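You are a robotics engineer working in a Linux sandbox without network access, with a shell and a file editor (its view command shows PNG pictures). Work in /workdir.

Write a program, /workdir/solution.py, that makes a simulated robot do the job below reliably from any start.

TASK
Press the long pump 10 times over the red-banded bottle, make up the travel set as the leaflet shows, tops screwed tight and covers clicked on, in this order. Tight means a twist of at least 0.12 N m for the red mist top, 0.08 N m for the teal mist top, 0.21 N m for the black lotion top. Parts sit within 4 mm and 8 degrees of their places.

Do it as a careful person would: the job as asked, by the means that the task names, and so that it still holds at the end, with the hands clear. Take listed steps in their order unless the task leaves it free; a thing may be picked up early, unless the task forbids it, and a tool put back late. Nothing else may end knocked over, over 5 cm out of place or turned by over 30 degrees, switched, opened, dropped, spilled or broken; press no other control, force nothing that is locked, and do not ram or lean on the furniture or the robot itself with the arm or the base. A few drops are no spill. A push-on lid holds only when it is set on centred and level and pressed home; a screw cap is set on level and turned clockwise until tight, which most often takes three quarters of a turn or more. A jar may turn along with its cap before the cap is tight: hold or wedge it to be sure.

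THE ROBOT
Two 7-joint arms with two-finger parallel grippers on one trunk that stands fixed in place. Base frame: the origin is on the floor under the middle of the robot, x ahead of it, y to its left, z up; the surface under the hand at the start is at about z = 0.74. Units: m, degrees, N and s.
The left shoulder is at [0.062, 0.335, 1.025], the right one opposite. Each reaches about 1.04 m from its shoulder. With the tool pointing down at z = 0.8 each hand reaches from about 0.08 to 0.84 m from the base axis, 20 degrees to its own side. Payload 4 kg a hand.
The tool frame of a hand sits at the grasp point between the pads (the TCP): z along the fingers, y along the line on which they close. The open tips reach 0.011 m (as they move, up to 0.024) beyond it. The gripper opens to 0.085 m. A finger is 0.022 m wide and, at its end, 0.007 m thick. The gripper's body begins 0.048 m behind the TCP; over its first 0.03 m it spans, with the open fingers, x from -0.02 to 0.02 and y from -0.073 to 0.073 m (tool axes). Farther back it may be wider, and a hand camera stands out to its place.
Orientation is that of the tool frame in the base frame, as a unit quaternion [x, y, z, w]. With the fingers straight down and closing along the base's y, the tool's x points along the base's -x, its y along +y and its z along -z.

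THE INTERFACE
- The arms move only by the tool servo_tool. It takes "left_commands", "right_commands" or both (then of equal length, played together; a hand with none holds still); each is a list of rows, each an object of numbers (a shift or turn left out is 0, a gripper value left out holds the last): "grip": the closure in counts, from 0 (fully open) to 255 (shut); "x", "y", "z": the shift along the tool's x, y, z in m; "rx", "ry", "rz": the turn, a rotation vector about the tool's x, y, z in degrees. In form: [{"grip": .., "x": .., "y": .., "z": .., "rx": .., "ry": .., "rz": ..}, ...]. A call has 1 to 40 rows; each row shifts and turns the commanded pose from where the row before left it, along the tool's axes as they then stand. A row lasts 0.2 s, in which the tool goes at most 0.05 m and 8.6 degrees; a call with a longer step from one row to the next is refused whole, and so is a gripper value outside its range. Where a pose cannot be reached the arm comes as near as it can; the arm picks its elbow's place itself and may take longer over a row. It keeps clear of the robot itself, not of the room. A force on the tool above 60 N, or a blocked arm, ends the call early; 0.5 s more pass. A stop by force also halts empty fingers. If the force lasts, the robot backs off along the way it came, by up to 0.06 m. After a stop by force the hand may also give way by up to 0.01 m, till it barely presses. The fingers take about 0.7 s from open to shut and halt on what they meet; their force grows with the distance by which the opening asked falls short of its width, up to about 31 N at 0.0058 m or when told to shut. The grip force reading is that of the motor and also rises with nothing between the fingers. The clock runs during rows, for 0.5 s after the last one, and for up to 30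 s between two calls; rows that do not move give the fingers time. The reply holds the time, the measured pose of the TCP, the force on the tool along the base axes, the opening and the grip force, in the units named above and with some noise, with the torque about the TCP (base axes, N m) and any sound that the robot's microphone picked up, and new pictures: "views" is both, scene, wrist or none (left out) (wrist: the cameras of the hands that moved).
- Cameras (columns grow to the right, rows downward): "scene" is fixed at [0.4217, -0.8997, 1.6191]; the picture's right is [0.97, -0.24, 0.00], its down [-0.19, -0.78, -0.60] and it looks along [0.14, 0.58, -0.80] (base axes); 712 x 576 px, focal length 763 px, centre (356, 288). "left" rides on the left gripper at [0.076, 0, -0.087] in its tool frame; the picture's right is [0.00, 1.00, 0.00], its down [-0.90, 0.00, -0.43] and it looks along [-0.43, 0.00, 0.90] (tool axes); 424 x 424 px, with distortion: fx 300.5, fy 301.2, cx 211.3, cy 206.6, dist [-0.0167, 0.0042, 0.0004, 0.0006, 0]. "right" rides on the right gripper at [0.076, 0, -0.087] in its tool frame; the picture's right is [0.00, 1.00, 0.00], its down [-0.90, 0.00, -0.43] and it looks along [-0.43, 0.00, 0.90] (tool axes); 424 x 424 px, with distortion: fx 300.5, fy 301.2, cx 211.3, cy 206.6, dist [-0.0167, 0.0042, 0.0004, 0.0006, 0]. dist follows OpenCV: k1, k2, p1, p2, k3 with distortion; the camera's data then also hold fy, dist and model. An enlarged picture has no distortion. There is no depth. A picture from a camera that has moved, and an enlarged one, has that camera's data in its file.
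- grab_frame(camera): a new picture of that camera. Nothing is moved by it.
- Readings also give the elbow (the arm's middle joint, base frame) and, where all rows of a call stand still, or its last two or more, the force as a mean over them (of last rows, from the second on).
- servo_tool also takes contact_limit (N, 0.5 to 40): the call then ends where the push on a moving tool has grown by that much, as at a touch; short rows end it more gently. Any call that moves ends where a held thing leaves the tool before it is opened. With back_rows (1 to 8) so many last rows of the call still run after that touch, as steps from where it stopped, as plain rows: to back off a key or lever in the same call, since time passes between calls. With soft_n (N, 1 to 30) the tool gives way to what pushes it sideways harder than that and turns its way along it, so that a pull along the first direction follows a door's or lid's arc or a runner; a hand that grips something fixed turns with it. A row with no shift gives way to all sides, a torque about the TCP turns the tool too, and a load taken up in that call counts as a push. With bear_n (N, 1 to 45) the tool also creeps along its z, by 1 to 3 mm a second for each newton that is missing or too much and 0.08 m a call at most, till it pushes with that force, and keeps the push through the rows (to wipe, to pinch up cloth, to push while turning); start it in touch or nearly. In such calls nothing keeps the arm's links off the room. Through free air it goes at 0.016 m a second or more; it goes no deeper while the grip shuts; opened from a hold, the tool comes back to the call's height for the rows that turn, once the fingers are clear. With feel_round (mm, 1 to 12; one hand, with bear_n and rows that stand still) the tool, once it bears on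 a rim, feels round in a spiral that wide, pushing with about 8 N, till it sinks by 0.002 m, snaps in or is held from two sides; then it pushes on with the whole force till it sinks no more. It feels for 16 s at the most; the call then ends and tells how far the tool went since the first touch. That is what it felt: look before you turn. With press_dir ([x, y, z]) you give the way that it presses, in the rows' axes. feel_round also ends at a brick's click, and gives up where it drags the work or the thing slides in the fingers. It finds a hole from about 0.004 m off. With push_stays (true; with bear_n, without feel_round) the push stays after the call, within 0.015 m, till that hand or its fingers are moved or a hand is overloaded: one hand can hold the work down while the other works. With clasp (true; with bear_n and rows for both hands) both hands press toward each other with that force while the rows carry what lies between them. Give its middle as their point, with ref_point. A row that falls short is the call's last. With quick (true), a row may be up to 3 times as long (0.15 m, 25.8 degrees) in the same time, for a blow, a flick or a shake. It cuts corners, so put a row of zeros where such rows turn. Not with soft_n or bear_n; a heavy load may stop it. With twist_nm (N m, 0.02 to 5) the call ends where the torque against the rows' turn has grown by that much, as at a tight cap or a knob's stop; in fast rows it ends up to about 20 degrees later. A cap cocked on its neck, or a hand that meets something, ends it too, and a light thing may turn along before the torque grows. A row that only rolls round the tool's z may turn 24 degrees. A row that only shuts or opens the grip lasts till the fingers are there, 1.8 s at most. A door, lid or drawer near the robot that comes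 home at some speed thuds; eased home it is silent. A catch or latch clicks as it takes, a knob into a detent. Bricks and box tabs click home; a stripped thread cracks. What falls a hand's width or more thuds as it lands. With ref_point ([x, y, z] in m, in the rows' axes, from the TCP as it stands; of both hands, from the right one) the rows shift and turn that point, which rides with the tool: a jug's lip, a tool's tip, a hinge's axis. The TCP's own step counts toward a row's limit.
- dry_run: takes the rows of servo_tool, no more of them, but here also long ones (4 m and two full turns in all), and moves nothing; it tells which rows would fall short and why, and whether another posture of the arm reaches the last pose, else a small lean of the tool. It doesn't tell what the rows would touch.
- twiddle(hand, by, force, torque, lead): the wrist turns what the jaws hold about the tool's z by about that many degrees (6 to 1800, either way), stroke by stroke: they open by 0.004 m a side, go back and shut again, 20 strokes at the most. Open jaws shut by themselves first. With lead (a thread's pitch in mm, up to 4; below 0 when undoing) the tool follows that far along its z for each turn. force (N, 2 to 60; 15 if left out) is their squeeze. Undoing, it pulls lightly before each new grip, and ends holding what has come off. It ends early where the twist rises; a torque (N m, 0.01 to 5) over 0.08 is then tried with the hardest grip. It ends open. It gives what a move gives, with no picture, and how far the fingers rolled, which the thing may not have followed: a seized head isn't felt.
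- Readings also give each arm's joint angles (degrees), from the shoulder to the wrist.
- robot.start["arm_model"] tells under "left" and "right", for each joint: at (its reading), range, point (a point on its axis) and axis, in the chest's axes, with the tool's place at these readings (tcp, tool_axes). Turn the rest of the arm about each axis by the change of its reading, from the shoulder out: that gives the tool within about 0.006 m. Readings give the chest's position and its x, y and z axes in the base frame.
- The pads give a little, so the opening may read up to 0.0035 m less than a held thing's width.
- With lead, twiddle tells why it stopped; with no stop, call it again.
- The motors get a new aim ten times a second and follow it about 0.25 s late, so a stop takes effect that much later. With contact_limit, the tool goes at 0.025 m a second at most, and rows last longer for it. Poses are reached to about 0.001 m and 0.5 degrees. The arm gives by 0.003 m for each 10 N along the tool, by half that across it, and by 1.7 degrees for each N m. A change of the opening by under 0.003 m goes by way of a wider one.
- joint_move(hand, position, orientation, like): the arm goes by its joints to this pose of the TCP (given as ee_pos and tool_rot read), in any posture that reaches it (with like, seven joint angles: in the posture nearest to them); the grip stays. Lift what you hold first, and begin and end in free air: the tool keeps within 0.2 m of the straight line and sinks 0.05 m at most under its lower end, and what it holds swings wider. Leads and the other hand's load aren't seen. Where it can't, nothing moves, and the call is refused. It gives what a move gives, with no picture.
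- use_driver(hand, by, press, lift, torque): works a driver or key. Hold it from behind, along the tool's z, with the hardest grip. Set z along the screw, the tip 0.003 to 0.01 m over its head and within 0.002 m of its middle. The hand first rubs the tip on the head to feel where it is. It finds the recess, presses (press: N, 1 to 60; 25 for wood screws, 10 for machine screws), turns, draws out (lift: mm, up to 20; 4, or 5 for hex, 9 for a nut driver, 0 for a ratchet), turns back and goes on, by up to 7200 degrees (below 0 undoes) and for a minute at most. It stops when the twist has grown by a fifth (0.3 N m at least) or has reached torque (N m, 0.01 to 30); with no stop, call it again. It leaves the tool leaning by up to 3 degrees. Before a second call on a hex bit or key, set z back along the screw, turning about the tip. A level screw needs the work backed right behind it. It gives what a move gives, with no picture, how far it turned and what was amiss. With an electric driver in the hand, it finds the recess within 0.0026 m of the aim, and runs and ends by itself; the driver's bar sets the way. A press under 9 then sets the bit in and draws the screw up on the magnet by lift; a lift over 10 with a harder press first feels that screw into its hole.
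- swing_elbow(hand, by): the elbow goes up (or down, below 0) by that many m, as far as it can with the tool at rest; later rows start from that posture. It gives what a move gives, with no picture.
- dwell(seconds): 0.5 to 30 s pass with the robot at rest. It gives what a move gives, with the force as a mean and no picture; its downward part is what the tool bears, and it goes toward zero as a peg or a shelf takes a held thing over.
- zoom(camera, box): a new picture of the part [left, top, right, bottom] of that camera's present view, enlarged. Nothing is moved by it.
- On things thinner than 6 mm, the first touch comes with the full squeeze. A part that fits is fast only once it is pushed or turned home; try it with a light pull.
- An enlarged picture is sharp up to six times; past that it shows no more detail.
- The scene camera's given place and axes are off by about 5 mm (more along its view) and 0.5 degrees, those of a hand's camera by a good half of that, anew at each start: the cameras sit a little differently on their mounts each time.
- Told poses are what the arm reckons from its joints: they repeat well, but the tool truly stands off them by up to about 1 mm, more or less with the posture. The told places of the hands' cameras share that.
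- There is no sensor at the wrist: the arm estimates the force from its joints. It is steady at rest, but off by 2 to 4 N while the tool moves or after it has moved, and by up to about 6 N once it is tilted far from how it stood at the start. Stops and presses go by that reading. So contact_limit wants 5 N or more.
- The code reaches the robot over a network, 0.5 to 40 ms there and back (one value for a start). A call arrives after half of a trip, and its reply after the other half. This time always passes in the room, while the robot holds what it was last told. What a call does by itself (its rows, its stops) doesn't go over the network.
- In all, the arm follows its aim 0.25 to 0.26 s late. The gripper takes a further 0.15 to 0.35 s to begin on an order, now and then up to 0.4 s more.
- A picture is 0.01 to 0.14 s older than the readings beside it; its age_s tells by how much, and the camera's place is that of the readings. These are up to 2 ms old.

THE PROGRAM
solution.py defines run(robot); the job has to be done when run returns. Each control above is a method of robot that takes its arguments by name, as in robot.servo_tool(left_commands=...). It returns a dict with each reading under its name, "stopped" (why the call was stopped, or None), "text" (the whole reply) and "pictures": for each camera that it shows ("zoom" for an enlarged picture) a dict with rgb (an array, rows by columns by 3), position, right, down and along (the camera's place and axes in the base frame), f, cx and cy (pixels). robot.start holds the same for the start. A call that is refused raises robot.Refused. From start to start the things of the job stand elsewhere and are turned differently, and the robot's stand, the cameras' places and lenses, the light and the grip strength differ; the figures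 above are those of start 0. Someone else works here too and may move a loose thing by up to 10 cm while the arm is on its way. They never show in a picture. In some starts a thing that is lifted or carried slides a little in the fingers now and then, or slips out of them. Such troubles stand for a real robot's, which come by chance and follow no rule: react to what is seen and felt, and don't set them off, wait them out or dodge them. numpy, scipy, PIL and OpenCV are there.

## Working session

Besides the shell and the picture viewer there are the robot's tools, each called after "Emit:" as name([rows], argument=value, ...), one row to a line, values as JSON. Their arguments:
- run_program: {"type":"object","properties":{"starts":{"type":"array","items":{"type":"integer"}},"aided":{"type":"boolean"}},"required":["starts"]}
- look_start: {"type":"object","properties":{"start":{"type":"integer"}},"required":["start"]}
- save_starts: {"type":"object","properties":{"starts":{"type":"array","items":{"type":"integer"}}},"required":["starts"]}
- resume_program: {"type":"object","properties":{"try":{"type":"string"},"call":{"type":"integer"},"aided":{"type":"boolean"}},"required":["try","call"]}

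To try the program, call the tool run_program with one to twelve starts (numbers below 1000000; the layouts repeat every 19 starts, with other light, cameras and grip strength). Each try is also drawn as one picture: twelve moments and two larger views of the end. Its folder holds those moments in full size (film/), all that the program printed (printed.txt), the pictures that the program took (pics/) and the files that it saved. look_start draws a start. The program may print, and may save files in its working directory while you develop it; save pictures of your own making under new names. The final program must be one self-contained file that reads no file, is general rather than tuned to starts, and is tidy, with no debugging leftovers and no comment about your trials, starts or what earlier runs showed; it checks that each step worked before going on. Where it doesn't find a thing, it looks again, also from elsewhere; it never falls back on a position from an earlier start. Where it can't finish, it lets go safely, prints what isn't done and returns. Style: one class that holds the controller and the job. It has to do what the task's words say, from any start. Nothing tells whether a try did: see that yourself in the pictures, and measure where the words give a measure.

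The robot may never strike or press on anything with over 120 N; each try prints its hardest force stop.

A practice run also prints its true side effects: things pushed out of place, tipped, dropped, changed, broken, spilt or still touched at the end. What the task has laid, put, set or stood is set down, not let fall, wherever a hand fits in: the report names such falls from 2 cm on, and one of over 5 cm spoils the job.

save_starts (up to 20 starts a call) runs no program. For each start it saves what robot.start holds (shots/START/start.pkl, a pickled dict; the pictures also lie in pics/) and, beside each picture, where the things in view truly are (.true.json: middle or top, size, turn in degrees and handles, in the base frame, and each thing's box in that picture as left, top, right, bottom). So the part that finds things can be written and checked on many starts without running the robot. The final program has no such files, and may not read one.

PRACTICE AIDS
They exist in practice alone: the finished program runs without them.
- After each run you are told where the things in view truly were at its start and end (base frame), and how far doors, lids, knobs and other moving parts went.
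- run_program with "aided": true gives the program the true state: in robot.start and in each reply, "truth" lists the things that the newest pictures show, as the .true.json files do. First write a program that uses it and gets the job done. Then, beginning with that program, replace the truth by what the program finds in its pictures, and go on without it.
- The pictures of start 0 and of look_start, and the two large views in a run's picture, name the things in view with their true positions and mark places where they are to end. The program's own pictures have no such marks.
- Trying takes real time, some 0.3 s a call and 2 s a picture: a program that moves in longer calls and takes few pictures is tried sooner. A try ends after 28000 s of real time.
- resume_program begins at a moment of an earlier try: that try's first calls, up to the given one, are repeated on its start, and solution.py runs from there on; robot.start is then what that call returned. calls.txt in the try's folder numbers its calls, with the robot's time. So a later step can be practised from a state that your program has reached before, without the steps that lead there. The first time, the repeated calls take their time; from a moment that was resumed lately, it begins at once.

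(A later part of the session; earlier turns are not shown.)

```bash
cd /workdir && cat src/b_move.py
```

```text
class TravelSet:
    """The controller and the job.  A step that cannot go on raises RuntimeError."""

    def __init__(self, robot):
        self.robot = robot
        self.now = dict(robot.start)
        self.shapes = outlines()
        self.mount, self.table = np.zeros(6), TABLE
        self.things = {}        # name: {'place': (x, y), 'base': height of its foot, 'yaw': degrees}
        self.held = None        # the right hand's load: {'name', 'foot': in the tool's frame, 'turn', 'pitch'}
        self.placed = []        # the things that are in the set
        self.way = None         # the heading from which the left hand reaches the caddy
        self.clutter = None     # distances to whatever else stands on the table
        self.table_edge = 0.3
        self.presses = 0
        self.turned = 0         # how far the top in hand has been screwed on
        self.heard = ''         # the sounds since this was last cleared

    # ---------------------------------------------------------------- moving

    def frame(self, hand='right'):
        return np.array(self.now[hand + '_ee_pos'], float), Rotation.from_quat(self.now[hand + '_tool_rot'])

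    def pose(self, hand='right'):
        """The hand's pose, with the yaw counted on as the last joint stands."""
        place, rotation = self.frame(hand)
        yaw = azimuth(rotation.apply([0, 1, 0])) - 90
        fingers = rotation.apply([0, 0, 1])
        roll = self.now[hand + '_joint angles'][6]
        near = azimuth(place - SHOULDER[hand]) + 180 + (roll if hand == 'right' else -roll)
        pitch = np.degrees(np.arctan2(fingers[:2] @ heading(yaw), -fingers[2]))
        return np.r_[place, near + wrap(yaw - near), pitch]

    def gap(self, hand='right'):
        return self.now[hand + '_finger_gap']

    def servo(self, hand, rows, **options):
        """Play rows; gives why they were stopped, or None."""
        for first in range(0, len(rows), 40):
            self.now.update(self.robot.servo_tool(**{hand + '_commands': rows[first:first + 40]}, **options))
            self.heard += self.now['text'].partition('heard:')[2].partition('\n')[0]
            if self.now['stopped']:
                break
        if self.held:
            self.track_load()
        return self.now['stopped']

    def track_load(self):
        """Note where the held thing is now; it is an error if it has left the fingers."""
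        name = self.held['name']
        if self.gap() < 0.45 * GRIPS[kind_of(name)][0]:
            self.held = None
            self.things[name]['base'] = self.table + RACK_TOP * (kind_of(name) == 'top')
            raise RuntimeError(f'the {name} slipped out of the fingers')
        place, rotation = self.frame()
        foot = place + rotation.apply(self.held['foot'])
        self.things[name] = {'place': foot[:2], 'base': foot[2], 'yaw': self.pose()[3] + self.held['turn']}

    def rows(self, hand, path, step, turn):
        """The rows that lead from where the hand is through the poses of a path."""
        poses = densify([self.pose(hand), *path], step, turn)
        rotations = Rotation.concatenate([self.frame(hand)[1], attitude(poses[1:])])
        shifts = rotations[:-1].inv().apply(np.diff(poses[:, :3], axis=0))
        turns = (rotations[:-1].inv() * rotations[1:]).as_rotvec(degrees=True)
        return [dict(zip(('x', 'y', 'z', 'rx', 'ry', 'rz'), map(float, row))) for row in np.c_[shifts, turns]]

    def move(self, path, hand='right', step=0.04, gap=None, **options):
        """Go through poses in straight legs; gives why the hand was stopped, or None."""
        rows = self.rows(hand, path, step, 8.0)
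        if gap is not None:
            rows[0]['grip'] = self.counts(gap)
        return self.servo(hand, rows, **options)

    def glide(self, path, hand='right', **options):
        """A move through free air, which nothing should stop."""
        stopped = self.move(path, hand, **options)
        if stopped or np.linalg.norm(self.frame(hand)[0] - path[-1][:3]) > 0.02:
            raise RuntimeError(f'the {hand} hand fell short: {stopped}')

    def settle(self, pose, hand='right', point=(0, 0, 0)):
        """Go to a nearby pose, and correct until a point of the tool is where that pose puts it."""
        aim = pose[:3] + attitude(pose).apply(point)
        self.glide([pose], hand, step=0.02)
        for _ in range(3):
            place, rotation = self.frame(hand)
            error = aim - place - rotation.apply(point)
            if np.linalg.norm(error[:2]) < 0.0006 and abs(error[2]) < 0.0015:
                break
            self.nudge(0.5 * error, hand)

    def nudge(self, shift, hand='right', rows=1, **options):
        """Shift the commanded pose by a step in base axes."""
        step = self.frame(hand)[1].inv().apply(shift) / rows
        return self.servo(hand, [dict(zip('xyz', map(float, step)))] * rows, **options)

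    @staticmethod
    def counts(gap):
        return int(np.interp(gap, [0, 0.0184, 0.0312, 0.0583, 0.085], [255, 200, 160, 80, 0]))

    def fingers(self, gap, hand='right'):
        self.servo(hand, [{'grip': self.counts(gap)}])

    def in_reach(self, path, hand='right'):
        rows = self.rows(hand, path, 0.15, 40)
        try:
            return 'short' not in self.robot.dry_run(**{hand + '_commands': rows})['text']
        except self.robot.Refused:
            return False

    # ---------------------------------------------------------------- planning

    def distances(self, points, skip, hand):
        """How far points are from the table, the things on it and the other hand, up to 0.1 m."""
        nearest = np.minimum(points[:, 2] - self.table, 0.1)
        if self.clutter is not None:
            cells = (points - np.r_[MAP_ORIGIN, self.table]) / MAP_STEP
            nearest = np.minimum(nearest, ndimage.map_coordinates(self.clutter, cells.T, order=1, mode='nearest'))
        for name, thing in self.things.items():
            if name in skip or (self.held and name == self.held['name']):
                continue
            offset = points[:, :2] - thing['place']
            close = np.flatnonzero((offset ** 2).sum(1) < (0.45 if name == 'leaflet' else 0.2) ** 2)
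            along, side = (offset[close] @ heading(thing['yaw'] + turn) for turn in (0, 90))
            height = points[close, 2] - thing['base']
            for middle, long, wide, rounding, low, high in parts_of(name):
                level = np.hypot(np.maximum(np.abs(along - middle) - long, 0), np.maximum(np.abs(side) - wide, 0))
                upright = np.maximum(np.maximum(low - height, height - high), 0)
                nearest[close] = np.minimum(nearest[close], np.hypot(np.maximum(level - rounding, 0), upright))
        other = 'left' if hand == 'right' else 'right'
        if other not in skip:
            place, rotation = self.frame(other)
            balls = hand_balls(self.gap(other))
            close = np.flatnonzero(np.linalg.norm(points - place - rotation.apply([0, 0, -0.15]), axis=1) < 0.32)
            apart = cdist(points[close], place + rotation.apply(balls[:, :3])) - balls[:, 3]
            nearest[close] = np.minimum(nearest[close], apart.min(1))
        return nearest

    def room(self, poses, balls, skip=(), hand='right'):
        """The clearance of each ball at each pose."""
        poses = np.atleast_2d(poses)
        points = poses[:, None, :3] + balls[:, :3] @ attitude(poses).as_matrix().transpose(0, 2, 1)
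        return self.distances(points.reshape(-1, 3), skip, hand).reshape(len(poses), -1) - balls[:, 3]

    @staticmethod
    def strain(poses, hand='right'):
        """How near the arm is to its limits at each pose: 0 at ease, 1 at about the limit."""
        poses = np.atleast_2d(poses)
        fingers = attitude(poses).apply([0, 0, 1])
        wrist = poses[:, :3] - 0.3095 * fingers - SHOULDER[hand]
        span = np.linalg.norm(wrist, axis=1)
        limits = [(span - (0.67 if hand == 'right' else 0.61)) / 0.06, (0.32 - span) / 0.06, np.zeros(len(poses))]
        if hand == 'right':
            dip = np.arccos(np.clip((span ** 2 - 0.078) / (0.629 * span), -1, 1)) - np.arcsin(wrist[:, 2] / span)
            forearm = np.c_[heading(azimuth(wrist)) * np.cos(dip)[:, None], -np.sin(dip)]
            bend = np.degrees(np.arccos(np.clip((forearm * fingers).sum(1), -1, 1)))
            limits += [(np.abs(poses[:, 3] - azimuth(wrist) - 180) - 150) / 40, (bend - 100) / 17]
        return np.max(limits, 0)

    def hazard(self, poses, balls, skip=(), hand='right'):
        """A cost for each pose that grows as it nears things or the arm's limits; inf if it won't do."""
        room, strain = self.room(poses, balls, skip, hand), self.strain(poses, hand)
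        nearness = np.clip(1 - room / 0.03, 0, 1) / np.maximum(room, 1e-4) * (0.001 + 0.12 * balls[:, 3]).clip(0, 0.004)
        return np.where((room.min(1) > 0.001) & (strain < 1), nearness.sum(1) + 0.5 * strain ** 2, np.inf)

    def load_balls(self):
        """The held thing as points in the tool's frame."""
        if not self.held:
            return np.zeros((0, 4))
        skin = attitude([0, 0, 0, 0, self.held['pitch']]).inv().apply(skin_of(self.held['name'], self.held['turn']))
        return np.c_[skin + self.held['foot'], np.zeros(len(skin))]

    def come_clear(self):
        """Raise the right hand straight out of whatever it or its load is on or in."""
        balls = np.vstack([hand_balls(self.gap()), self.load_balls()])
        for _ in range(3):
            poses = np.array([shifted(self.pose(), up=up) for up in np.arange(0, 0.13, 0.005)])
            first = (self.room(poses, balls).min(1) > 0.003).argmax()
            if first:
                self.move([poses[first]], step=0.01)

    def route(self, goal, hand, gap):
        """A way to a pose that keeps clear of everything, rising or drawing back as needed, or None."""
        start = self.pose(hand)
        balls = hand_balls(self.gap(hand))
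        if gap is not None:
            balls = np.unique(np.vstack([balls, hand_balls(gap)]), axis=0)
        if hand == 'right':
            balls = np.vstack([balls, self.load_balls()])

        def toll(path):
            poses = densify(path, 0.012, 5)[1:]
            leaving = (np.abs(poses - start) < [0.007, 0.007, 0.007, 3, 3]).all(1)
            costs = np.where(leaving, 0, self.hazard(poses, balls, hand=hand))
            return np.linalg.norm(np.diff(path, axis=0)[:, :3], axis=1).sum() + 0.1 * costs.sum()

        def exits(pose):
            inward = SHOULDER[hand][:2] - pose[:2]
            inward *= 0.12 / np.linalg.norm(inward)
            rear = -0.09 * heading(pose[3]) * np.sign(pose[4] + 1)
            ways = [way for up in (0, 0.04, 0.08, 0.13, 0.19) for way in (
                [shifted(pose, up=up)], [shifted(pose, inward, up)],
                [shifted(pose, rear, min(up, 0.02)), shifted(pose, rear, up)])]
            return [(toll([pose, *way]), way) for way in ways]

        pairs = [(cost + more, out, back[::-1]) for (cost, out), (more, back) in itertools.product(exits(start), exits(goal))]
        bounds = [ends + np.linalg.norm(out[-1][:3] - back[0][:3]) for ends, out, back in pairs]
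        ways = []
        for index in np.argsort(bounds):
            if bounds[index] > (ways[2][0] if len(ways) > 2 else 99):
                break
            ends, out, back = pairs[index]
            ways = sorted(ways + [(ends + toll([out[-1], back[0]]), [*out, *back, goal])], key=lambda way: way[0])
        for cost, path in ways[:8]:
            path = [b for a, b in zip([start] + path, path) if np.abs(b - a).max() > 1e-6] or [goal]
            if np.isfinite(cost) and self.in_reach(path, hand):
                return path
        return None

    def travel(self, goals, hand='right', gap=None):
        """Go to the first of these poses to which there is a clear way; gives which it was."""
        for index, goal in enumerate(np.reshape(goals, (-1, 5))[:10]):
            path = self.route(goal, hand, gap)
            if path:
                self.glide(path, hand, step=0.025 if self.held else 0.04, gap=gap)
                return index
        raise RuntimeError(f'the {hand} hand has no clear way')
```

```bash
cd /workdir && cat src/c_see.py
```

```text
    # ---------------------------------------------------------------- seeing

    def develop(self, picture, gap):
        """A picture of the right camera, undistorted, in colours relative to the table's."""
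        lens = np.array([[picture['f'], 0, picture['cx']],
                         [0, picture.get('fy', picture['f']), picture['cy']], [0, 0, 1]])
        rgb = picture['rgb']
        if picture.get('dist') is not None:
            rgb = cv2.undistort(rgb, lens, np.array(picture['dist'], float))
        image = cv2.GaussianBlur(np.log(rgb.astype(np.float32) + 6), (0, 0), 0.6)
        image = image @ np.float32([[1, 0, 1 / 3], [-1, 1, 1 / 3], [0, -1, 1 / 3]])
        pixels = image[:230:3, ::3].reshape(-1, 3)
        warm = pixels[:, 0] + pixels[:, 1] > 0.35
        view = {'image': image - np.median(pixels[warm] if warm.any() else pixels, 0),
                'lens': lens, 'gap': gap,
                'told': (np.array(picture['position'], float),
                         np.array([picture['right'], picture['down'], picture['along']], float))}
        return self.mounted(view, self.mount)

    @staticmethod
    def mounted(view, mount):
        """The view with the camera shifted and turned on its mount."""
        place, axes = view['told']
        return dict(view, place=place + mount[:3] @ axes,
                    axes=Rotation.from_rotvec(mount[3:6]).as_matrix() @ axes)

    def flatten(self, view, step):
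        """The picture laid out on the table, and which of its cells the camera sees."""
        cells = grid(MAP_ORIGIN + MAP_SIZE / 2, MAP_SIZE / 2, step)
        pixels = project(view, np.dstack([cells, np.full(cells.shape[:2], self.table)]))
        return sample(view['image'], pixels), in_sight(view, pixels)

    def grain_matches(self, views):
        """Patches of wood grain found in two views each: (view, view, pixels, pixels)."""
        step, patch, play = 0.001, 24, 16
        reach = patch + play
        flats = []
        for view in views:
            image, seen = self.flatten(view, step)
            grey = np.ascontiguousarray(image[..., 2])
            flats.append((cv2.GaussianBlur(grey, (0, 0), 0.8) - cv2.GaussianBlur(grey, (0, 0), 6),
                          ndimage.minimum_filter(seen, 2 * reach + 1, mode='constant')))
        matches = []
        for (i, (one, seen)), (j, (other, also)) in itertools.combinations(enumerate(flats), 2):
            found = []
            for row, col in np.argwhere((seen & also)[::30, ::30]) * 30:
                fit = cv2.matchTemplate(other[row - reach:row + reach + 1, col - reach:col + reach + 1],
                                        one[row - patch:row + patch + 1, col - patch:col + patch + 1],
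                                        cv2.TM_CCOEFF_NORMED)
                a, b = np.unravel_index(fit.argmax(), fit.shape)
                if fit[a, b] < 0.7 or min(a, b) < 1 or max(a, b) > 2 * play - 1:
                    continue
                peak = fit[a - 1:a + 2, b - 1:b + 2]
                mixed = (peak[2, 2] + peak[0, 0] - peak[2, 0] - peak[0, 2]) / 4
                bend = -np.array([[peak[:, 1] @ [1, -2, 1], mixed], [mixed, peak[1] @ [1, -2, 1]]])
                if np.linalg.eigvalsh(bend)[0] > 0.003:
                    shift = np.linalg.solve(bend, [peak[2, 1] - peak[0, 1], peak[1, 2] - peak[1, 0]]) / 2
                    found.append([[row, col], [row + a - play + shift[0], col + b - play + shift[1]]])
            if found:
                points = np.dstack([MAP_ORIGIN + step * np.array(found), np.full((len(found), 2), self.table)])
                matches.append((i, j, project(views[i], points[:, 0]), project(views[j], points[:, 1])))
        return matches

    def calibrate(self, views):
        """Find how the camera sits on its mount, so that the table's grain agrees in all views."""
        matches = self.grain_matches(views)
        count = sum(len(match[2]) for match in matches)
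        if count < 100:
            return views
        spread = np.array([0.003, 0.003, 0.006, 0.006, 0.006, 0.006, 0.001])

        def misfit(guess):
            seated = [self.mounted(view, guess * spread) for view in views]
            height = TABLE + guess[6] * spread[6]
            gaps = np.vstack([(cast(seated[i], a, height) - cast(seated[j], b, height))[:, :2]
                              / (seated[i]['place'][2] - height) for i, j, a, b in matches]).ravel() / 0.0015
            return np.r_[np.sign(gaps) * np.sqrt(np.log1p(gaps ** 2) * 100 / count), guess]

        found = least_squares(misfit, np.zeros(7), max_nfev=60).x * spread
        self.mount, self.table = found[:6], TABLE + found[6]
        return [self.mounted(view, self.mount) for view in views]

    def likeness(self, view, shape, places, base, play, tinted=True):
        """How well an outline fits the picture at each place, from -1 to 1; 0 where out of sight.

        play is how far off, in metres, the place may be and still fit.  Unless tinted, the
        edges alone count, which places them more exactly.
        """
        radius, height, angle, out, up, alone = shape[:, :6].T
        weights, lower, upper = np.split(shape[:, 6:].astype(np.float32), 3, 1)
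        seen = in_sight(view, project(view, np.c_[places, np.full(len(places), base + height.mean())]))
        fit = np.zeros(len(places))
        if not seen.any():
            return fit
        places = places[seen, None]
        toward = view['place'][:2] - places
        half = np.arccos(np.minimum(radius / np.linalg.norm(toward, axis=2), 0.5))
        way = heading(azimuth(toward) + angle * half / (np.pi / 2))
        points = np.dstack([places + way * radius[:, None], np.broadcast_to(base + height, half.shape)])
        inward = np.dstack([way * out[:, None], np.broadcast_to(up, half.shape)])
        pixels = project(view, points)
        across = project(view, points + 0.001 * inward) - pixels
        length = np.maximum(1.6, play * view['lens'][0, 0] / np.linalg.norm(points - view['place'], axis=2))
        across *= (length / (np.linalg.norm(across, axis=2) + 1e-6))[..., None]
        inner, outer, beyond = (sample(view['image'], pixels + k * across) for k in (1, -1, -2.2))
        edges = ((inner - outer) * weights).sum(2)
        if tinted:
            within, without = (np.clip(np.minimum(colour - lower, upper - colour).min(2) / 0.15 + slack, 0, 1)
                               for colour, slack in ((inner, 1), (beyond, 0.3)))
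            marks = np.tanh(edges) * within * (1 - alone * without)
            fit[seen] = marks.mean(1) - 0.5 * marks.std(1)
        else:
            fit[seen] = np.tanh(edges / 2).mean(1)
        return fit

    def agreement(self, views, shape, places, base, play, tinted=True):
        """The likeness at each place in the views that show it best."""
        fits = np.sort([self.likeness(view, shape, places.reshape(-1, 2), base, play, tinted)
                        for view in views], 0)
        return np.average(fits[-3:], 0, [1, 2, 2][-len(views):]).reshape(places.shape[:-1])

    def sharpen(self, views, shape, place, base):
        """Home in on an outline near a place; gives the place and how well the outline fits."""
        for play, tinted in ((0.002, True), (0.001, False), (0.0005, False), (0.00025, False)):
            places = grid(place, 2 * play, play / 2)
            fits = self.agreement(views, shape, places, base, play, tinted)
            weights = np.maximum(fits - fits.max() + 0.02, 0) ** 2
            place = np.tensordot(weights, places, 2) / weights.sum()
        return place, float(self.agreement(views, shape, place[None], base, 0.0015)[0])

    def candidates(self, views, shape, base, centre, half):
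        """The likeliest places of an outline in a region, as (place, fit), the best first."""
        places = grid(centre, half, 0.004 if np.max(half) > 0.02 else 0.002)
        fits = self.agreement(views, shape, places, base, 0.003 if np.max(half) > 0.02 else 0.0015)
        peaks = np.argwhere(fits == ndimage.maximum_filter(fits, 5))
        peaks = peaks[np.argsort(-fits[tuple(peaks.T)])[:6]]
        found = [self.sharpen(views, shape, places[tuple(peak)], base) for peak in peaks]
        return sorted(found, key=lambda option: -option[1])

    def marks_of(self, slot):
        """The outlines that show at one of the caddy's holes, the highest first, as (shape, height of its foot)."""
        marks = [(self.shapes[name], self.things[name]['base']) for name in self.placed[::-1] if name.split()[0] == slot]
        if len(marks) == 1 and slot != 'jar':
            marks.insert(0, (self.shapes['neck'], marks[0][1]))
        return marks or [(self.shapes['big hole' if slot == 'jar' else 'hole'], self.table)]

    def find_caddy(self, views, centre, half):
        """The caddy's (x, y, yaw) from its holes and what stands in them, and how well they fit."""
        step = 0.003
        places = grid(centre, np.add(half, 0.08), step)
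        along = np.array(list(HOLES.values()))
        maps = [np.max([self.agreement(views, shape, places, base, step) for shape, base in self.marks_of(slot)], 0)
                for slot in HOLES]
        best = (-np.inf, None)
        for yaw in range(0, 360, 2):
            shifts = np.round(along[:, None] * heading(yaw) / step).astype(int)
            fits = sum(np.roll(fit, -shift, (0, 1)) for fit, shift in zip(maps, shifts))
            if fits.max() > best[0]:
                best = fits.max(), places[np.unravel_index(fits.argmax(), fits.shape)] + along[:, None] * heading(yaw)
        holes, fits = zip(*(max((self.sharpen(views, shape, hole, base) for shape, base in self.marks_of(slot)),
                                key=lambda option: option[1]) for hole, slot in zip(best[1], HOLES)))
        way, middle = np.polyfit(along, holes, 1, w=np.maximum(fits, 0.01) ** 2)
        return np.r_[middle, azimuth(way)], float(np.sort(fits)[1:].mean())

    def find_spout(self, views, place):
        """The azimuth of the long pump's spout, and how well it shows."""
        turns = np.arange(0, 360, 0.5)
        along = np.linspace(0.4, 0.92, 7)[:, None, None] * SPOUT_REACH
        fits = 0
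        for view in views:
            def band(side):
                places = place + along * heading(turns) + side * heading(turns + 90)
                return warmth(view, places, self.table + PUMP_TALL - 0.006)
            middle = np.mean([band(side) for side in np.linspace(-0.005, 0.005, 5)], 0)
            marks = np.tanh(((band(0.018) + band(-0.018)) / 2 - middle) / 2)
            fits = fits + (marks.mean(0) + marks.min(0)) / 2 / len(views)
        fits = ndimage.gaussian_filter1d(fits, 4, mode='wrap')
        return turns[fits.argmax()], fits.max()

    def find_lotion_spout(self, view):
        """The azimuth of the lotion top's spout, from its edges, and how well they show."""
        top = self.things['black top']
        turns = top['yaw'] + np.arange(-50, 50, 0.5)[:, None, None]
        shifts = np.linspace(-0.0015, 0.0015, 13)[:, None]

        def rim(out):
            along = np.r_[np.tile(np.linspace(0.010, 0.019, 7), 2), np.full(7, 0.021 + out)]
            side = np.r_[np.repeat([-0.0057 - out, 0.0057 + out], 7), np.linspace(-0.004, 0.004, 7)] + shifts
            places = top['place'] + along[:, None] * heading(turns) + side[..., None] * heading(turns + 90)
            return warmth(view, places, top['base'] + 0.036)

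        fits = np.tanh((rim(0.0007) - rim(-0.0007)) / 2).mean(2) - 0.02 * (shifts[:, 0] / 0.001) ** 2
        fits = ndimage.gaussian_filter1d(fits.max(1), 2)
        return turns.ravel()[fits.argmax()], fits.max()

    def look(self):
        """A picture from the right hand at rest."""
        self.servo('right', [{}], views='wrist')
        return self.develop(self.now['pictures']['right'], self.gap())

    def steady(self, pitch):
        """The nearest pitch that doesn't tip the held thing far."""
        return np.clip(pitch, self.held['pitch'] - 20, self.held['pitch'] + 20) if self.held else pitch

    def outlook(self, name, angles):
        """Pictures of a thing from above, for each (turn from outward, pitch) that the arm gets to."""
        thing, views = self.things[name], []
        target = np.r_[thing['place'], self.table + (0.19 if name == 'pump' else 0.04)]
        outward = azimuth(target - SHOULDER['right'])
        for turn, pitch in angles:
            poses, costs = [], []
            for far, more, lean in itertools.product((0.24, 0.28, 0.33, 0.38), (0, -20, 20), (0, -10, 10)):
                pose = np.r_[target, outward + turn + more, self.steady(pitch + lean)]
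                pose[:3] -= attitude(pose).apply(CAMERA + far * np.array([-0.3, 0, 0.954]))
                poses.append(pose)
                costs.append(abs(far - 0.27) + abs(more) / 200 + abs(lean) / 100 + 20 * max(0.93 - pose[2], 0))
            costs = costs + self.hazard(poses, np.vstack([hand_balls(0.085), self.load_balls()]))
            try:
                self.travel(best_first(poses, costs)[:3], gap=None if self.held else 0.085)
            except RuntimeError:
                continue
            views.append(self.look())
        return views

    def spot(self, name, views, centre, half):
        """Look for a thing in a region of the views; notes its place and tells whether it shows."""
        kind = kind_of(name)
        base = self.things[name]['base'] if name in self.things else self.table + RACK_TOP * (kind == 'top')
        yaw = self.things[name]['yaw'] if name in self.things else 0.0
        if kind == 'caddy':
            found, fit = self.find_caddy(views, centre, half)
            options = [(found[:2], fit)]
            yaw = found[2]
        else:
            others = [thing['place'] for other, thing in self.things.items()
                      if other != name and kind_of(other) in ('bottle', 'cover', 'jar', 'pump')
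                      and abs(thing['base'] - base) < 0.003 and not (self.held and self.held['name'] == other)]
            shapes = [self.shapes[name]] + [self.shapes['neck']] * (kind == 'bottle' and np.max(half) < 0.02)
            options = [(place, fit) for shape in shapes for place, fit in self.candidates(views, shape, base, centre, half)
                       if all(np.linalg.norm(place - other) > 0.018 for other in others)]
        place, fit = max(options, key=lambda option: option[1], default=(None, 0))
        if fit < SURE[kind]:
            return False
        self.things[name] = {'place': place, 'base': base, 'yaw': yaw}
        if kind == 'caddy':
            for part in self.placed:
                self.things[part]['place'] = self.hole(part.split()[0])
        if kind == 'top' and base < self.table + RACK_TOP + 0.002:
            self.note_rack()
        return True

    def hole(self, slot):
        caddy = self.things['caddy']
        return caddy['place'] + HOLES[slot] * heading(caddy['yaw'])

    def note_rack(self):
        """Place the rack by the tops that stand in it; they face the robot."""
        names = [tint + ' top' for tint in COLOURS]
        if 'rack' not in self.things and all(name in self.things for name in names):
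            places = np.array([self.things[name]['place'] for name in names])
            across = np.linalg.svd(places - places.mean(0))[2][1]
            yaw = azimuth(across * np.sign(-across[0]))
            self.things['rack'] = {'place': places.mean(0), 'base': self.table, 'yaw': yaw}
            for name in names:
                self.things[name]['yaw'] = yaw

    def search(self, name):
        """Look for a thing from several sides: around its last place, then all over the table."""
        views = self.outlook(name, ((40, 20), (90, 10), (160, -10)))
        if views and self.spot(name, views, self.things[name]['place'], 0.14):
            return
        for pose in SURVEY:
            self.travel([(*pose[:2], pose[2] + up, pose[3], self.steady(pose[4])) for up in (0, 0.05)])
            views.append(self.look())
        if not self.spot(name, views, WORK_MIDDLE, WORK_HALF):
            raise RuntimeError(f'the {name} is not to be found')

    def confirm(self, name, views, within=0.008):
        """Make sure of a thing's place, from elsewhere if the views don't show it; it is an error if it has moved."""
        last = self.things[name]
        if not (views and self.spot(name, views, last['place'], 0.008)):
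            self.search(name)
        found = self.things[name]
        if np.linalg.norm(found['place'] - last['place']) > within or abs(wrap(found['yaw'] - last['yaw'])) > 4:
            raise RuntimeError(f'the {name} has been moved')

    def map_table(self, views):
        """Find the table's near edge, the leaflet, and whatever else stands about."""
        cells = grid(MAP_ORIGIN + MAP_SIZE / 2, MAP_SIZE / 2, MAP_STEP)
        wood = seen = 0
        for view in views:
            image, inside = self.flatten(view, MAP_STEP)
            wood = wood + (inside & (np.abs(image[..., 0] - 0.01) < 0.12) & (np.abs(image[..., 1] - 0.06) < 0.29)
                           & (image[..., 2] > -0.9))
            seen = seen + inside
        share = wood / np.maximum(seen, 1)
        rise = np.convolve(share[:70, 40:200].mean(1), [1, 1, 1, -1, -1, -1], 'valid')
        self.table_edge = MAP_ORIGIN[0] + MAP_STEP * (rise.argmax() + 2.5)

        feet = grid((0.82, -0.42), (0.2, 0.22), MAP_STEP).reshape(-1, 2)
        best = (0.3, None)
        for yaw in range(-24, 25, 2):
            line = feet[:, None] + np.linspace(-0.2, 0.2, 21)[:, None] * heading(yaw + 90)
            before, behind = (sample(np.float32(share), np.float32((line + step * heading(yaw) - MAP_ORIGIN) / MAP_STEP)[..., ::-1])
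                              for step in (-0.008, 0.008))
            fits = (before - behind).mean(1)
            if fits.max() > best[0]:
                best = fits.max(), {'place': feet[fits.argmax()], 'base': self.table, 'yaw': yaw}
        if best[1]:
            self.things['leaflet'] = best[1]

        footing = np.min([self.footing(name, cells) for name in self.things], 0)
        taken = (wood == 0) & (cells[..., 0] > self.table_edge + 0.015) & (footing > 0.012)
        taken = ndimage.binary_opening(taken, np.ones((3, 3)))
        depth = ndimage.distance_transform_edt(taken) * MAP_STEP
        height = np.where(taken, np.clip(0.03 + 4 * (depth - 0.02), 0.03, 0.11), -1)
        solid = np.arange(0, 0.24, MAP_STEP) <= height[..., None]
        self.clutter = np.float32(ndimage.distance_transform_edt(~solid) * MAP_STEP - MAP_STEP / 2)

    def footing(self, name, places):
        """How far places on the table are from a thing, seen from above."""
        thing = self.things[name]
        along, side = ((places - thing['place']) @ heading(thing['yaw'] + turn) for turn in (0, 90))
        return np.min([np.hypot(np.maximum(np.abs(along - middle) - long, 0), np.maximum(np.abs(side) - wide, 0))
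                       - rounding for middle, long, wide, rounding, _, _ in parts_of(name)], 0)
```

```bash
cd /workdir && cat src/d_job.py
```

```text
    # ---------------------------------------------------------------- handling

    def grip_costs(self, name, poses, lift=0.03):
        """The hazard of getting the fingers to these grips and away again."""
        balls = hand_balls(open_gap(name))
        ways = [shifted(poses, back=back) for back in (0, 0.025, 0.05, 0.075)] + [shifted(poses, up=lift)]
        return sum(self.hazard(way, balls, [name]) for way in ways)

    def grips(self, name, goal, yaws):
        """The poses to grip a thing in, the best first, given its goal and the hand's yaws there."""
        thing = self.things[name]
        turns = YAWS
        if name in ('caddy', 'black top'):
            turns = thing['yaw'] + 180 * np.arange(-3, 4)
        poses, costs = [], []
        for pitch in PITCHES:
            here = gripping(name, thing['place'], thing['base'], turns, pitch)
            there = gripping(name, goal['place'], goal['base'], yaws, pitch)
            change = yaws - turns[:, None]
            onward = self.grip_costs(name, there, goal['lift']) + np.abs(change) * (1 + abs(pitch) / 10) / 600
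            if name == 'caddy':
                onward[np.abs(wrap(change - goal['yaw'] + thing['yaw'])) > 20] = np.inf
            poses.append(here)
            costs.append(self.grip_costs(name, here, LIFTS[kind_of(name)]) + onward.min(1) + abs(pitch) / 30)
        return best_first(np.vstack(poses), np.concatenate(costs))

    def fetch(self, name, goal, yaws=YAWS):
        """Pick a thing up, with a grip that also suits the place where it is to go."""
        if self.held:
            return
        poses = self.grips(name, goal, yaws)
        yaw, pitch = poses[self.travel(shifted(poses, back=0.075), gap=open_gap(name)), 3:]
        self.confirm(name, [self.look()])
        thing = self.things[name]
        pose = gripping(name, thing['place'], thing['base'], yaw, pitch)
        self.travel(shifted(pose, back=0.06), gap=open_gap(name))
        self.take(name, pose)
        if name != 'caddy':
            self.held['seen'] = self.load_offset(self.look())
        self.glide([shifted(pose, up=LIFTS[kind_of(name)])], step=0.015)

    def take(self, name, pose):
        """Go in to a grip from just behind it, and shut the fingers on the thing."""
        thing, width, start = self.things[name], GRIPS[kind_of(name)][0], self.pose()
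        if self.move([pose], step=0.005, contact_limit=7):
            self.glide([start])
            raise RuntimeError(f'the fingers met something on their way to the {name}')
        self.settle(pose)
        self.fingers(0)
        if not width - 0.005 < self.gap() < width + 0.003:
            self.fingers(open_gap(name))
            self.glide([start])
            raise RuntimeError(f'the fingers missed the {name}')
        place, rotation = self.frame()
        foot = rotation.inv().apply(np.r_[thing['place'], thing['base']] - place) * [1, 0, 1]
        self.held = {'name': name, 'foot': foot, 'turn': thing['yaw'] - pose[3], 'pitch': pose[4]}

    def carrying(self, place, base, yaw):
        """The poses that have the held thing upright with its foot at a place."""
        poses = np.stack(np.broadcast_arrays(*place, base, yaw, self.held['pitch']), -1)
        poses[..., :3] -= attitude(poses).apply(self.held['foot'])
        return poses

    def load_offset(self, view):
        """How far from its reckoned place the held thing's outline shows, in the tool's frame."""
        name = self.held['name']
        thing = self.things[name]
        place, fit = self.sharpen([view], self.shapes[name], thing['place'], thing['base'])
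        return self.frame()[1].inv().apply(np.r_[place - thing['place'], 0]) * (fit > SURE['mark'])

    def inspect_load(self, view):
        """See how far the held thing has slid down in the fingers since they shut on it."""
        name, rotation = self.held['name'], self.frame()[1]
        thing, slides = self.things[name], np.arange(-0.002, 0.026, 0.0005)
        places = grid(thing['place'] + rotation.apply(self.held['seen'])[:2], 0.0003, 0.0003)
        fits = np.array([[self.agreement([view], self.shapes[name], places, thing['base'] - slide, play, tinted).max()
                          for play, tinted in ((0.0015, True), (0.0005, False))] for slide in slides])
        best = fits.sum(1).argmax()
        if fits[best, 0] > SURE['mark'] and slides[best] > 0.0017:
            self.held['foot'] = self.held['foot'] + rotation.inv().apply([0, 0, -slides[best]])
            self.track_load()

    def lower(self, place, base, force=6):
        """Lower the held thing until it is borne; gives how far its foot then is over the base."""
        self.move([self.carrying(place, base - 0.005, self.pose()[3])], step=0.004, contact_limit=force)
        return self.things[self.held['name']]['base'] - base

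    def release(self, back=0.07):
        name, self.held = self.held['name'], None
        self.fingers(open_gap(name))
        self.glide([shifted(self.pose(), back=back)], step=0.02)

    def goal_yaws(self, goal, yaws):
        """The hand's yaws at which the held thing can go to its goal, the best first."""
        name = self.held['name']
        costs = self.grip_costs(name, self.carrying(goal['place'], goal['base'], yaws), goal['lift'])
        return best_first(yaws, costs + np.abs(yaws - self.pose()[3]) / 600)

    def set_down(self, goal, yaws=YAWS):
        """Stand the held thing on the table."""
        name = self.held['name']
        poses = self.carrying(goal['place'], goal['base'] + goal['lift'], self.goal_yaws(goal, yaws))
        self.settle(poses[self.travel(poses)], point=self.held['foot'])
        if not -0.004 < self.lower(goal['place'], goal['base']) < 0.022:
            self.glide([shifted(self.pose(), up=0.015)])
            raise RuntimeError(f'the {name} did not come down on the table')
        self.things[name]['base'] = goal['base']
        self.release()

    def sight(self, slot, goal, yaws=YAWS):
        """Bring the held thing over one of the caddy's holes, see both in one picture, and correct the goal."""
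        shape, base = self.marks_of(slot)[0]
        mark = np.r_[goal['place'], base + shape[:, 1].mean()]
        load, poses, costs = self.load_balls(), [], []
        for rank, yaw in enumerate(self.goal_yaws(goal, yaws)[:3]):
            for ahead, aside in itertools.product((0.015, 0, -0.03, -0.06), (0, -0.025, 0.025, -0.045, 0.045)):
                place = goal['place'] + ahead * heading(yaw) + aside * heading(yaw + 90)
                poses.append(self.carrying(place, goal['base'] + goal['lift'], yaw))
                ray = attitude(poses[-1]).inv().apply(mark - poses[-1][:3]) - CAMERA
                ray /= np.linalg.norm(ray)
                clear = np.linalg.norm(np.cross(load[:, :3] - CAMERA, ray), axis=1).min()
                costs.append(10 * rank + (np.arccos(ray @ CAMERA_AXIS) / 0.35) ** 4
                             + 3 * max(1 - clear / 0.014, 0) + 20 * np.hypot(ahead, aside))
        self.travel(best_first(poses, costs + self.hazard(poses, np.vstack([hand_balls(self.gap()), load]))))
        view = self.look()
        self.inspect_load(view)
        place, fit = self.candidates([view], shape, base, goal['place'], 0.01)[0]
        if fit < SURE['mark']:
            self.confirm('caddy', [], 0.002)
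            self.travel(self.carrying(goal['place'], goal['base'] + goal['lift'], self.goal_yaws(goal, yaws)))
        else:
            shift, goal['place'] = place - goal['place'], place
            for name in ['caddy'] + self.placed:
                self.things[name]['place'] = self.things[name]['place'] + shift

    def line_up(self, goal, height):
        """Bring the held thing down over its goal until its foot is at a height."""
        name, yaw = self.held['name'], self.pose()[3]
        self.glide([self.carrying(goal['place'], max(self.things[name]['base'], goal['base'] + goal['lift']), yaw)], step=0.02)
        pose = self.carrying(goal['place'], height, yaw)
        if self.move([pose], step=0.005, contact_limit=7):
            raise RuntimeError(f'the {name} met something on its way down')
        self.settle(pose, point=self.held['foot'])

    def feel_in(self, place, twist):
        """Press the held thing lightly on a rim and twist it to and fro, in a spiral, until it drops in."""
        name, yaw = self.held['name'], self.pose()[3]
        rim = self.things[name]['base']
        radii = np.sqrt(np.arange(1, 101)) * 0.00033
        spiral = place + radii[:, None] * heading(360 * radii / 0.0007)
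        self.nudge([0, 0, -0.0025])
        for places in np.split(spiral, 10):
            self.move(list(self.carrying(places.T, rim, yaw - twist * (1 - np.abs(np.linspace(-0.8, 1, 10))))))
            if self.things[name]['base'] < rim - 0.0015:
                return

    def insert(self, goal, rim, twist=5):
        """Lower the held thing past a rim to its goal, feeling for the way in where it catches."""
        name, base = self.held['name'], goal['base']
        self.line_up(goal, rim + 0.005)
        if self.lower(goal['place'], base) > (rim - base) / 2:
            self.feel_in(goal['place'], twist)
            if self.lower(self.things[name]['place'], base, 8) > (rim - base) / 2:
                raise RuntimeError(f'the {name} did not go in')

    # ---------------------------------------------------------------- the job

    def survey(self):
        """Look over the whole table and find every thing."""
        self.glide([np.r_[LEFT_PARK, max(self.pose('left')[3], 90), 0]], 'left')
        views = []
        for pose in SURVEY:
            self.glide([pose])
            views.append(self.look())
        views = self.calibrate(views)
        for name in THINGS:
            self.spot(name, views, WORK_MIDDLE, WORK_HALF)
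        if not set(THINGS) <= set(self.things):
            for pose in SURVEY[::-1]:
                self.glide([np.add(pose, [-0.03, 0.04, 0, 25, 0])])
                views.append(self.look())
            for name in THINGS:
                if name not in self.things and not self.spot(name, views, WORK_MIDDLE, WORK_HALF):
                    raise RuntimeError(f'the {name} is not to be found')
        self.map_table(views)

    def outlet(self):
        """Look at the pump from above; gives the place under its spout."""
        views = self.outlook('pump', ((165, -30), (195, -22)))
        self.confirm('pump', views)
        pump = self.things['pump']
        pump['yaw'], fit = self.find_spout(views, pump['place'])
        if fit < SURE['spout']:
            raise RuntimeError('the spout of the pump does not show')
        return pump['place'] + SPOUT_REACH * heading(pump['yaw'])

    def fill(self):
        """Stand the red bottle under the spout and press the pump."""
        name = 'red bottle'
        goal = {'place': self.outlet(), 'base': self.table, 'lift': 0.015}
        if self.held or np.linalg.norm(self.things[name]['place'] - goal['place']) > 0.004:
            self.fetch(name, goal)
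            self.set_down(goal)
            self.confirm(name, [self.look()])
            if np.linalg.norm(self.things[name]['place'] - self.outlet()) > 0.004:
                raise RuntimeError('the red bottle is not under the spout')
        self.press()

    def press(self):
        """Press the pump's head down to its stop with the shut fingers, and let it rise, ten times."""
        head = np.r_[self.things['pump']['place'], self.table + PUMP_TALL]
        poses = np.array([[*head, yaw, pitch] for yaw in YAWS for pitch in (-35, -25, -15, 15, 25, 35)])
        corners = np.c_[0.011 * np.sign(poses[:, 4]), np.zeros(len(poses)), np.full(len(poses), finger_tip(0))]
        poses[:, :3] -= attitude(poses).apply(corners)
        costs = sum(self.hazard(shifted(poses, up=up), hand_balls(0), ['pump']) for up in (0.03, -PUMP_STROKE))
        poses = best_first(poses, costs + np.abs(poses[:, 4]) / 60 + np.abs(poses[:, 3] - self.pose()[3]) / 300)
        pose = poses[self.travel(shifted(poses, up=0.03), gap=0)]
        depth = 0.036
        while self.presses < PUMP_PRESSES:
            self.glide([shifted(pose, up=0.008)])
            self.nudge([0, 0, -0.008 - depth], rows=5)
            sunk = pose[2] - self.pose()[2]
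            while self.presses == 0 or sunk < PUMP_STROKE - 0.002:
                self.nudge([0, 0, -0.004])
                depth, before, sunk = depth + 0.004, sunk, pose[2] - self.pose()[2]
                if sunk - before < 0.001 or depth > 0.06:
                    break
            self.nudge([0, 0, 0.008 + depth], rows=5)
            if not PUMP_STROKE - 0.004 < sunk < PUMP_STROKE + 0.006:
                self.glide([shifted(pose, up=0.03)])
                raise RuntimeError('the pump did not go down as it should')
            self.presses += 1
        self.glide([shifted(pose, up=0.03)])

    def holding(self, place, way):
        """The left hand's poses around a bottle in the caddy."""
        place = place - 0.011 * heading(way)
        return np.stack(np.broadcast_arrays(place[..., 0], place[..., 1], self.table + 0.057, way + 180.0, -80), -1)

    def work_spot(self):
        """Where both hands best get at the caddy: its place and yaw, and the left hand's heading."""
        caddy = self.things['caddy']
        loose = [name for name in THINGS if kind_of(name) in ('bottle', 'cover', 'jar')]
        gone = ['caddy'] + [name for name in loose if kind_of(name) == 'bottle']
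        best = (np.inf, None)
        for way, side in itertools.product(range(-92, -43, 8), (-90, 90)):
            yaw = way + side
            places = grid((0.47, -0.26), (0.18, 0.28), 0.02).reshape(-1, 2)
            skin = places[:, None] + np.unique(skin_of('caddy', yaw)[:, :2], axis=0)
            points = np.dstack([skin, np.full(skin.shape[:2], self.table + 0.028)])
            room = self.distances(points.reshape(-1, 3), ['caddy', 'left'], 'right').reshape(len(places), -1).min(1)
            room = np.minimum(room, skin[..., 0].min(1) - self.table_edge - 0.01)
            askew = np.abs(wrap(azimuth(places - SHOULDER['left'][:2]) - way))
            costs = 0.03 / np.maximum(room, 1e-4) + (askew / 30) ** 2 + np.linalg.norm(places - caddy['place'], axis=1)
            for name in loose:
                offset = self.things[name]['place'] - places
                apart = np.hypot(np.maximum(np.abs(offset @ heading(yaw)) - 0.075, 0), offset @ heading(way))
                near = 0.06 if kind_of(name) == 'bottle' else 0.068
                costs += np.where(apart < near, np.inf, np.maximum(1 - (apart - near) / 0.045, 0) ** 2)
            usable = np.isfinite(costs) & (room > 0.01) & (askew < 30)
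            places, costs = places[usable], costs[usable]
            if not len(places):
                continue
            for tint in ('red', 'black'):
                holes = places + HOLES[tint] * heading(yaw)
                hold = self.holding(holes, way)
                for poses in (hold, shifted(hold, back=0.06), 0.6 * shifted(hold, back=0.06) + 0.4 * LEFT_WAIT):
                    costs += self.hazard(poses, hand_balls(0.042), gone + ['right'], 'left')
                for turn in STROKE:
                    costs += self.hazard(gripping('top', holes, self.table + 0.12, way + turn, 0),
                                         hand_balls(0.035), gone + ['left'])
            costs += np.min([self.hazard(gripping('jar', places + HOLES['jar'] * heading(yaw), self.table,
                                                  (yaw + turn) % 360, pitch), hand_balls(0.058), gone + ['left'])
                             for turn, pitch in ((0, -35), (180, 35))], 0)
            if costs.min() < best[0]:
                best = costs.min(), (places[costs.argmin()], yaw, way)
        if not best[1]:
            raise RuntimeError('there is no free spot for the caddy')
        return best[1]

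    def place_caddy(self):
        """Stand the caddy where the left hand can hold the bottles in it."""
        place, yaw, self.way = self.work_spot()
        goal = {'place': place, 'base': self.table, 'yaw': yaw, 'lift': 0.015}
        self.fetch('caddy', goal, yaw + 180 * np.arange(-1, 4))
        self.set_down(goal, wrap(yaw - self.held['turn']) + 360 * np.arange(2))
        self.glide([shifted(self.pose(), up=0.08)])
        self.confirm('caddy', [self.look()])

    def stow(self, name):
        """Stand a bottle or the jar in its hole."""
        slot = name.split()[0]
        goal = {'place': self.hole(slot), 'base': self.table + CADDY_FLOOR, 'lift': 0.075}
        self.fetch(name, goal)
        self.sight(slot, goal)
        self.insert(goal, self.table + CADDY_TOP)
        self.things[name].update(place=goal['place'], base=goal['base'])
        self.placed.append(name)
        self.release()

    def hold_bottle(self, place):
        """Take hold of a bottle in the caddy with the left hand."""
        pose = self.holding(place, self.way)
        self.travel(shifted(pose, back=0.05), 'left', gap=0.041)
        self.settle(shifted(pose, back=0.035), 'left')
        if self.move([pose], 'left', step=0.005, contact_limit=7):
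            raise RuntimeError('the left hand met something on its way to the bottle')
        self.settle(pose, 'left')
        self.fingers(0, 'left')
        if not 0.026 < self.gap('left') < 0.034:
            raise RuntimeError('the left hand missed the bottle')

    def free_bottle(self):
        self.fingers(0.041, 'left')
        self.glide([shifted(self.pose('left'), back=0.055)], 'left', step=0.015)

    def regrip(self, name):
        """Take a top that is on its bottle from straight above, with room to turn it clockwise."""
        if self.held:
            self.release(back=0.045)
        top, yaw = self.things[name], self.way + STROKE[0]
        if name == 'black top':
            yaw += 5 - (yaw + 5 - top['yaw']) % 180
        pose = gripping(name, top['place'], top['base'], yaw, 0)
        self.travel(shifted(pose, up=0.045), gap=open_gap(name))
        self.take(name, pose)

    def turn(self, degrees, lead=0.0, **options):
        """Turn the held top clockwise about its bottle's axis; gives how far it went."""
        name, yaw = self.held['name'], self.pose()[3]
        bottle = self.things[name.split()[0] + ' bottle']
        turns = np.linspace(0, degrees, int(abs(degrees) / 7.5) + 2)[1:]
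        self.move(list(self.carrying(bottle['place'], self.things[name]['base'] - lead * turns / 360, yaw - turns)),
                  **options)
        return yaw - self.pose()[3]

    def wind(self, degrees, lead=0.0, **options):
        """Turn the held top clockwise, stroke by stroke, unless that is stopped; gives how far it went."""
        name, last, turned = self.held['name'], self.way + STROKE[-1], 0
        while turned < degrees - 2:
            if self.pose()[3] < last + 3:
                self.regrip(name)
            turned += self.turn(min(degrees - turned, self.pose()[3] - last), lead, **options)
            if self.now['stopped']:
                break
        return turned

    def set_on(self, tint):
        """Set a top on its bottle, which the left hand holds."""
        name, bottle = tint + ' top', self.things[tint + ' bottle']
        goal = {'place': bottle['place'], 'base': bottle['base'] + TOP_SET, 'lift': TUBE_LONG + 0.022}
        yaws = np.array([self.way + STROKE[0]], float)
        self.fetch(name, goal, yaws)
        self.sight(tint, goal, yaws)
        self.hold_bottle(goal['place'])
        self.sight(tint, goal, yaws)
        self.insert(goal, bottle['base'] + BOTTLE_TALL, twist=38)
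        place, rotation = self.frame()
        self.held['foot'] = rotation.inv().apply(np.r_[goal['place'], goal['base']] - place)
        self.placed.append(name)
        self.turned = 0
        self.nudge([0, 0, -0.0015])

    def tighten(self, tint):
        """Screw a top to the end of its thread, where both hands feel the twist and the fingers slip."""
        name, bottle = tint + ' top', self.things[tint + ' bottle']
        if self.gap('left') > 0.036:
            self.hold_bottle(bottle['place'])
        if not self.held:
            self.regrip(name)
        strain = 0
        while strain < (0.6 if self.turned > THREAD_TURN + 8 else 1.5):
            if self.turned > THREAD_TURN + 400:
                raise RuntimeError(f'the {name} does not get tight')
            if not strain:
                self.turned += self.wind(THREAD_TURN - 12 - self.turned, THREAD_PITCH, twist_nm=0.5)
            self.turned += self.wind(12)
            strain = max(strain + self.now['right_ft_torque'][2] - self.now['left_ft_torque'][2] - 0.55, 0)
        self.free_bottle()
        if name == 'black top':
            self.held['turn'] += np.clip(self.turned - THREAD_TURN, 0, 20)
            astray = (self.pose()[3] + self.held['turn'] - self.things['caddy']['yaw']) % 360
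            if astray > 340 + self.pose()[3] - self.way - STROKE[0]:
                self.turn(astray - 360)
            else:
                self.wind(astray)
        self.release()
        self.things[name].update(place=bottle['place'], base=bottle['base'] + TOP_TIGHT)

    def aim_spout(self):
        """See that the lotion top's spout points at the jar's hole, and turn it with its bottle if not."""
        name = 'black top'
        self.search('caddy')
        for _ in range(4):
            top = self.things[name]
            poses = gripping(name, top['place'], top['base'], top['yaw'] + 180 * np.arange(-3, 4), 0)
            poses = best_first(poses, self.grip_costs(name, poses) + np.abs(poses[:, 3] - self.pose()[3]) / 600)
            pose = poses[self.travel(shifted(poses, up=0.07), gap=open_gap(name))]
            yaw, fit = self.find_lotion_spout(self.look())
            if fit < SURE['lotion spout']:
                raise RuntimeError('the spout of the lotion top does not show')
            pose[3] += yaw - top['yaw']
            top['yaw'], astray = yaw, wrap(yaw - self.things['caddy']['yaw'])
            if abs(astray) < 2.5:
                return
            self.glide([shifted(pose, up=0.045)])
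            self.take(name, pose)
            self.turn(astray)
            self.release()
            self.things[name].update(place=top['place'], base=top['base'])
        raise RuntimeError('the spout of the lotion top does not stay in line')

    def cover(self, tint):
        """Press a cover on to its top until it snaps home."""
        name, top = tint + ' cover', self.things[tint + ' top']
        goal = {'place': top['place'], 'base': top['base'] + COVER_SEAT, 'lift': 0.075}
        self.fetch(name, goal)
        self.sight(tint, goal)
        self.line_up(goal, top['base'] + 0.045)
        self.heard = ''
        left = self.lower(goal['place'], goal['base'])
        if 'snap' not in self.heard and 0.003 < left < 0.014:
            self.feel_in(goal['place'], 38)
            left = self.lower(self.things[name]['place'], goal['base'], 10)
        if 'snap' in self.heard or left < 0.014:
            self.nudge([0, 0, -0.004])
            if 'snap' not in self.heard:
                self.nudge([0, 0, -0.007], rows=3)
        if 'snap' not in self.heard and self.things[name]['base'] > goal['base'] + 0.002:
            raise RuntimeError(f'the {name} did not snap on')
        self.placed.append(name)
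        self.things[name].update(place=goal['place'], base=goal['base'])
        self.release()

    def call_left(self):
        """Bring the left hand in, level, to wait beside the work."""
        self.now.update(self.robot.joint_move(hand='left', position=LEFT_WAIT[:3].tolist(), like=LEFT_POSTURE,
                                              orientation=attitude(LEFT_WAIT).as_quat().tolist()))

    def dismiss_left(self):
        """Take the left hand well away from the work."""
        self.travel([shifted(LEFT_WAIT, (0, far), far / 3) for far in (0.18, 0.1, 0)], 'left')

    def recover(self):
        """After a mishap, get both hands free of the work."""
        if self.held and self.held['name'] in self.placed:
            self.release()
        self.come_clear()
        if self.gap('left') < 0.036:
            self.free_bottle()

    def steps(self):
        return ([('looking over the table', self.survey), ('filling the red bottle', self.fill),
                 ('placing the caddy', self.place_caddy)]
                + [(f'the {tint} bottle', partial(self.stow, tint + ' bottle')) for tint in COLOURS]
                + [('bringing the left hand in', self.call_left)]
                + [(f'{title} the {tint} top', partial(step, tint)) for tint in COLOURS
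                   for title, step in (('setting on', self.set_on), ('tightening', self.tighten))]
                + [('taking the left hand away', self.dismiss_left), ('turning the lotion spout', self.aim_spout)]
                + [(f'the {tint} cover', partial(self.cover, tint)) for tint in COLOURS[:2]]
                + [('the jar', partial(self.stow, 'jar'))])

    def work(self):
        steps = self.steps()
        for index, (title, step) in enumerate(steps):
            for attempt in range(6):
                try:
                    if attempt:
                        self.recover()
                    step()
                    break
                except (RuntimeError, self.robot.Refused) as trouble:
                    print(f'{title}: {trouble}')
            else:
                print('Not done:', ', '.join(title for title, _ in steps[index:]))
                return
        self.glide([shifted(self.pose(), up=0.1)])
        print('The travel set is made up.')


def run(robot):
    TravelSet(robot).work()
```

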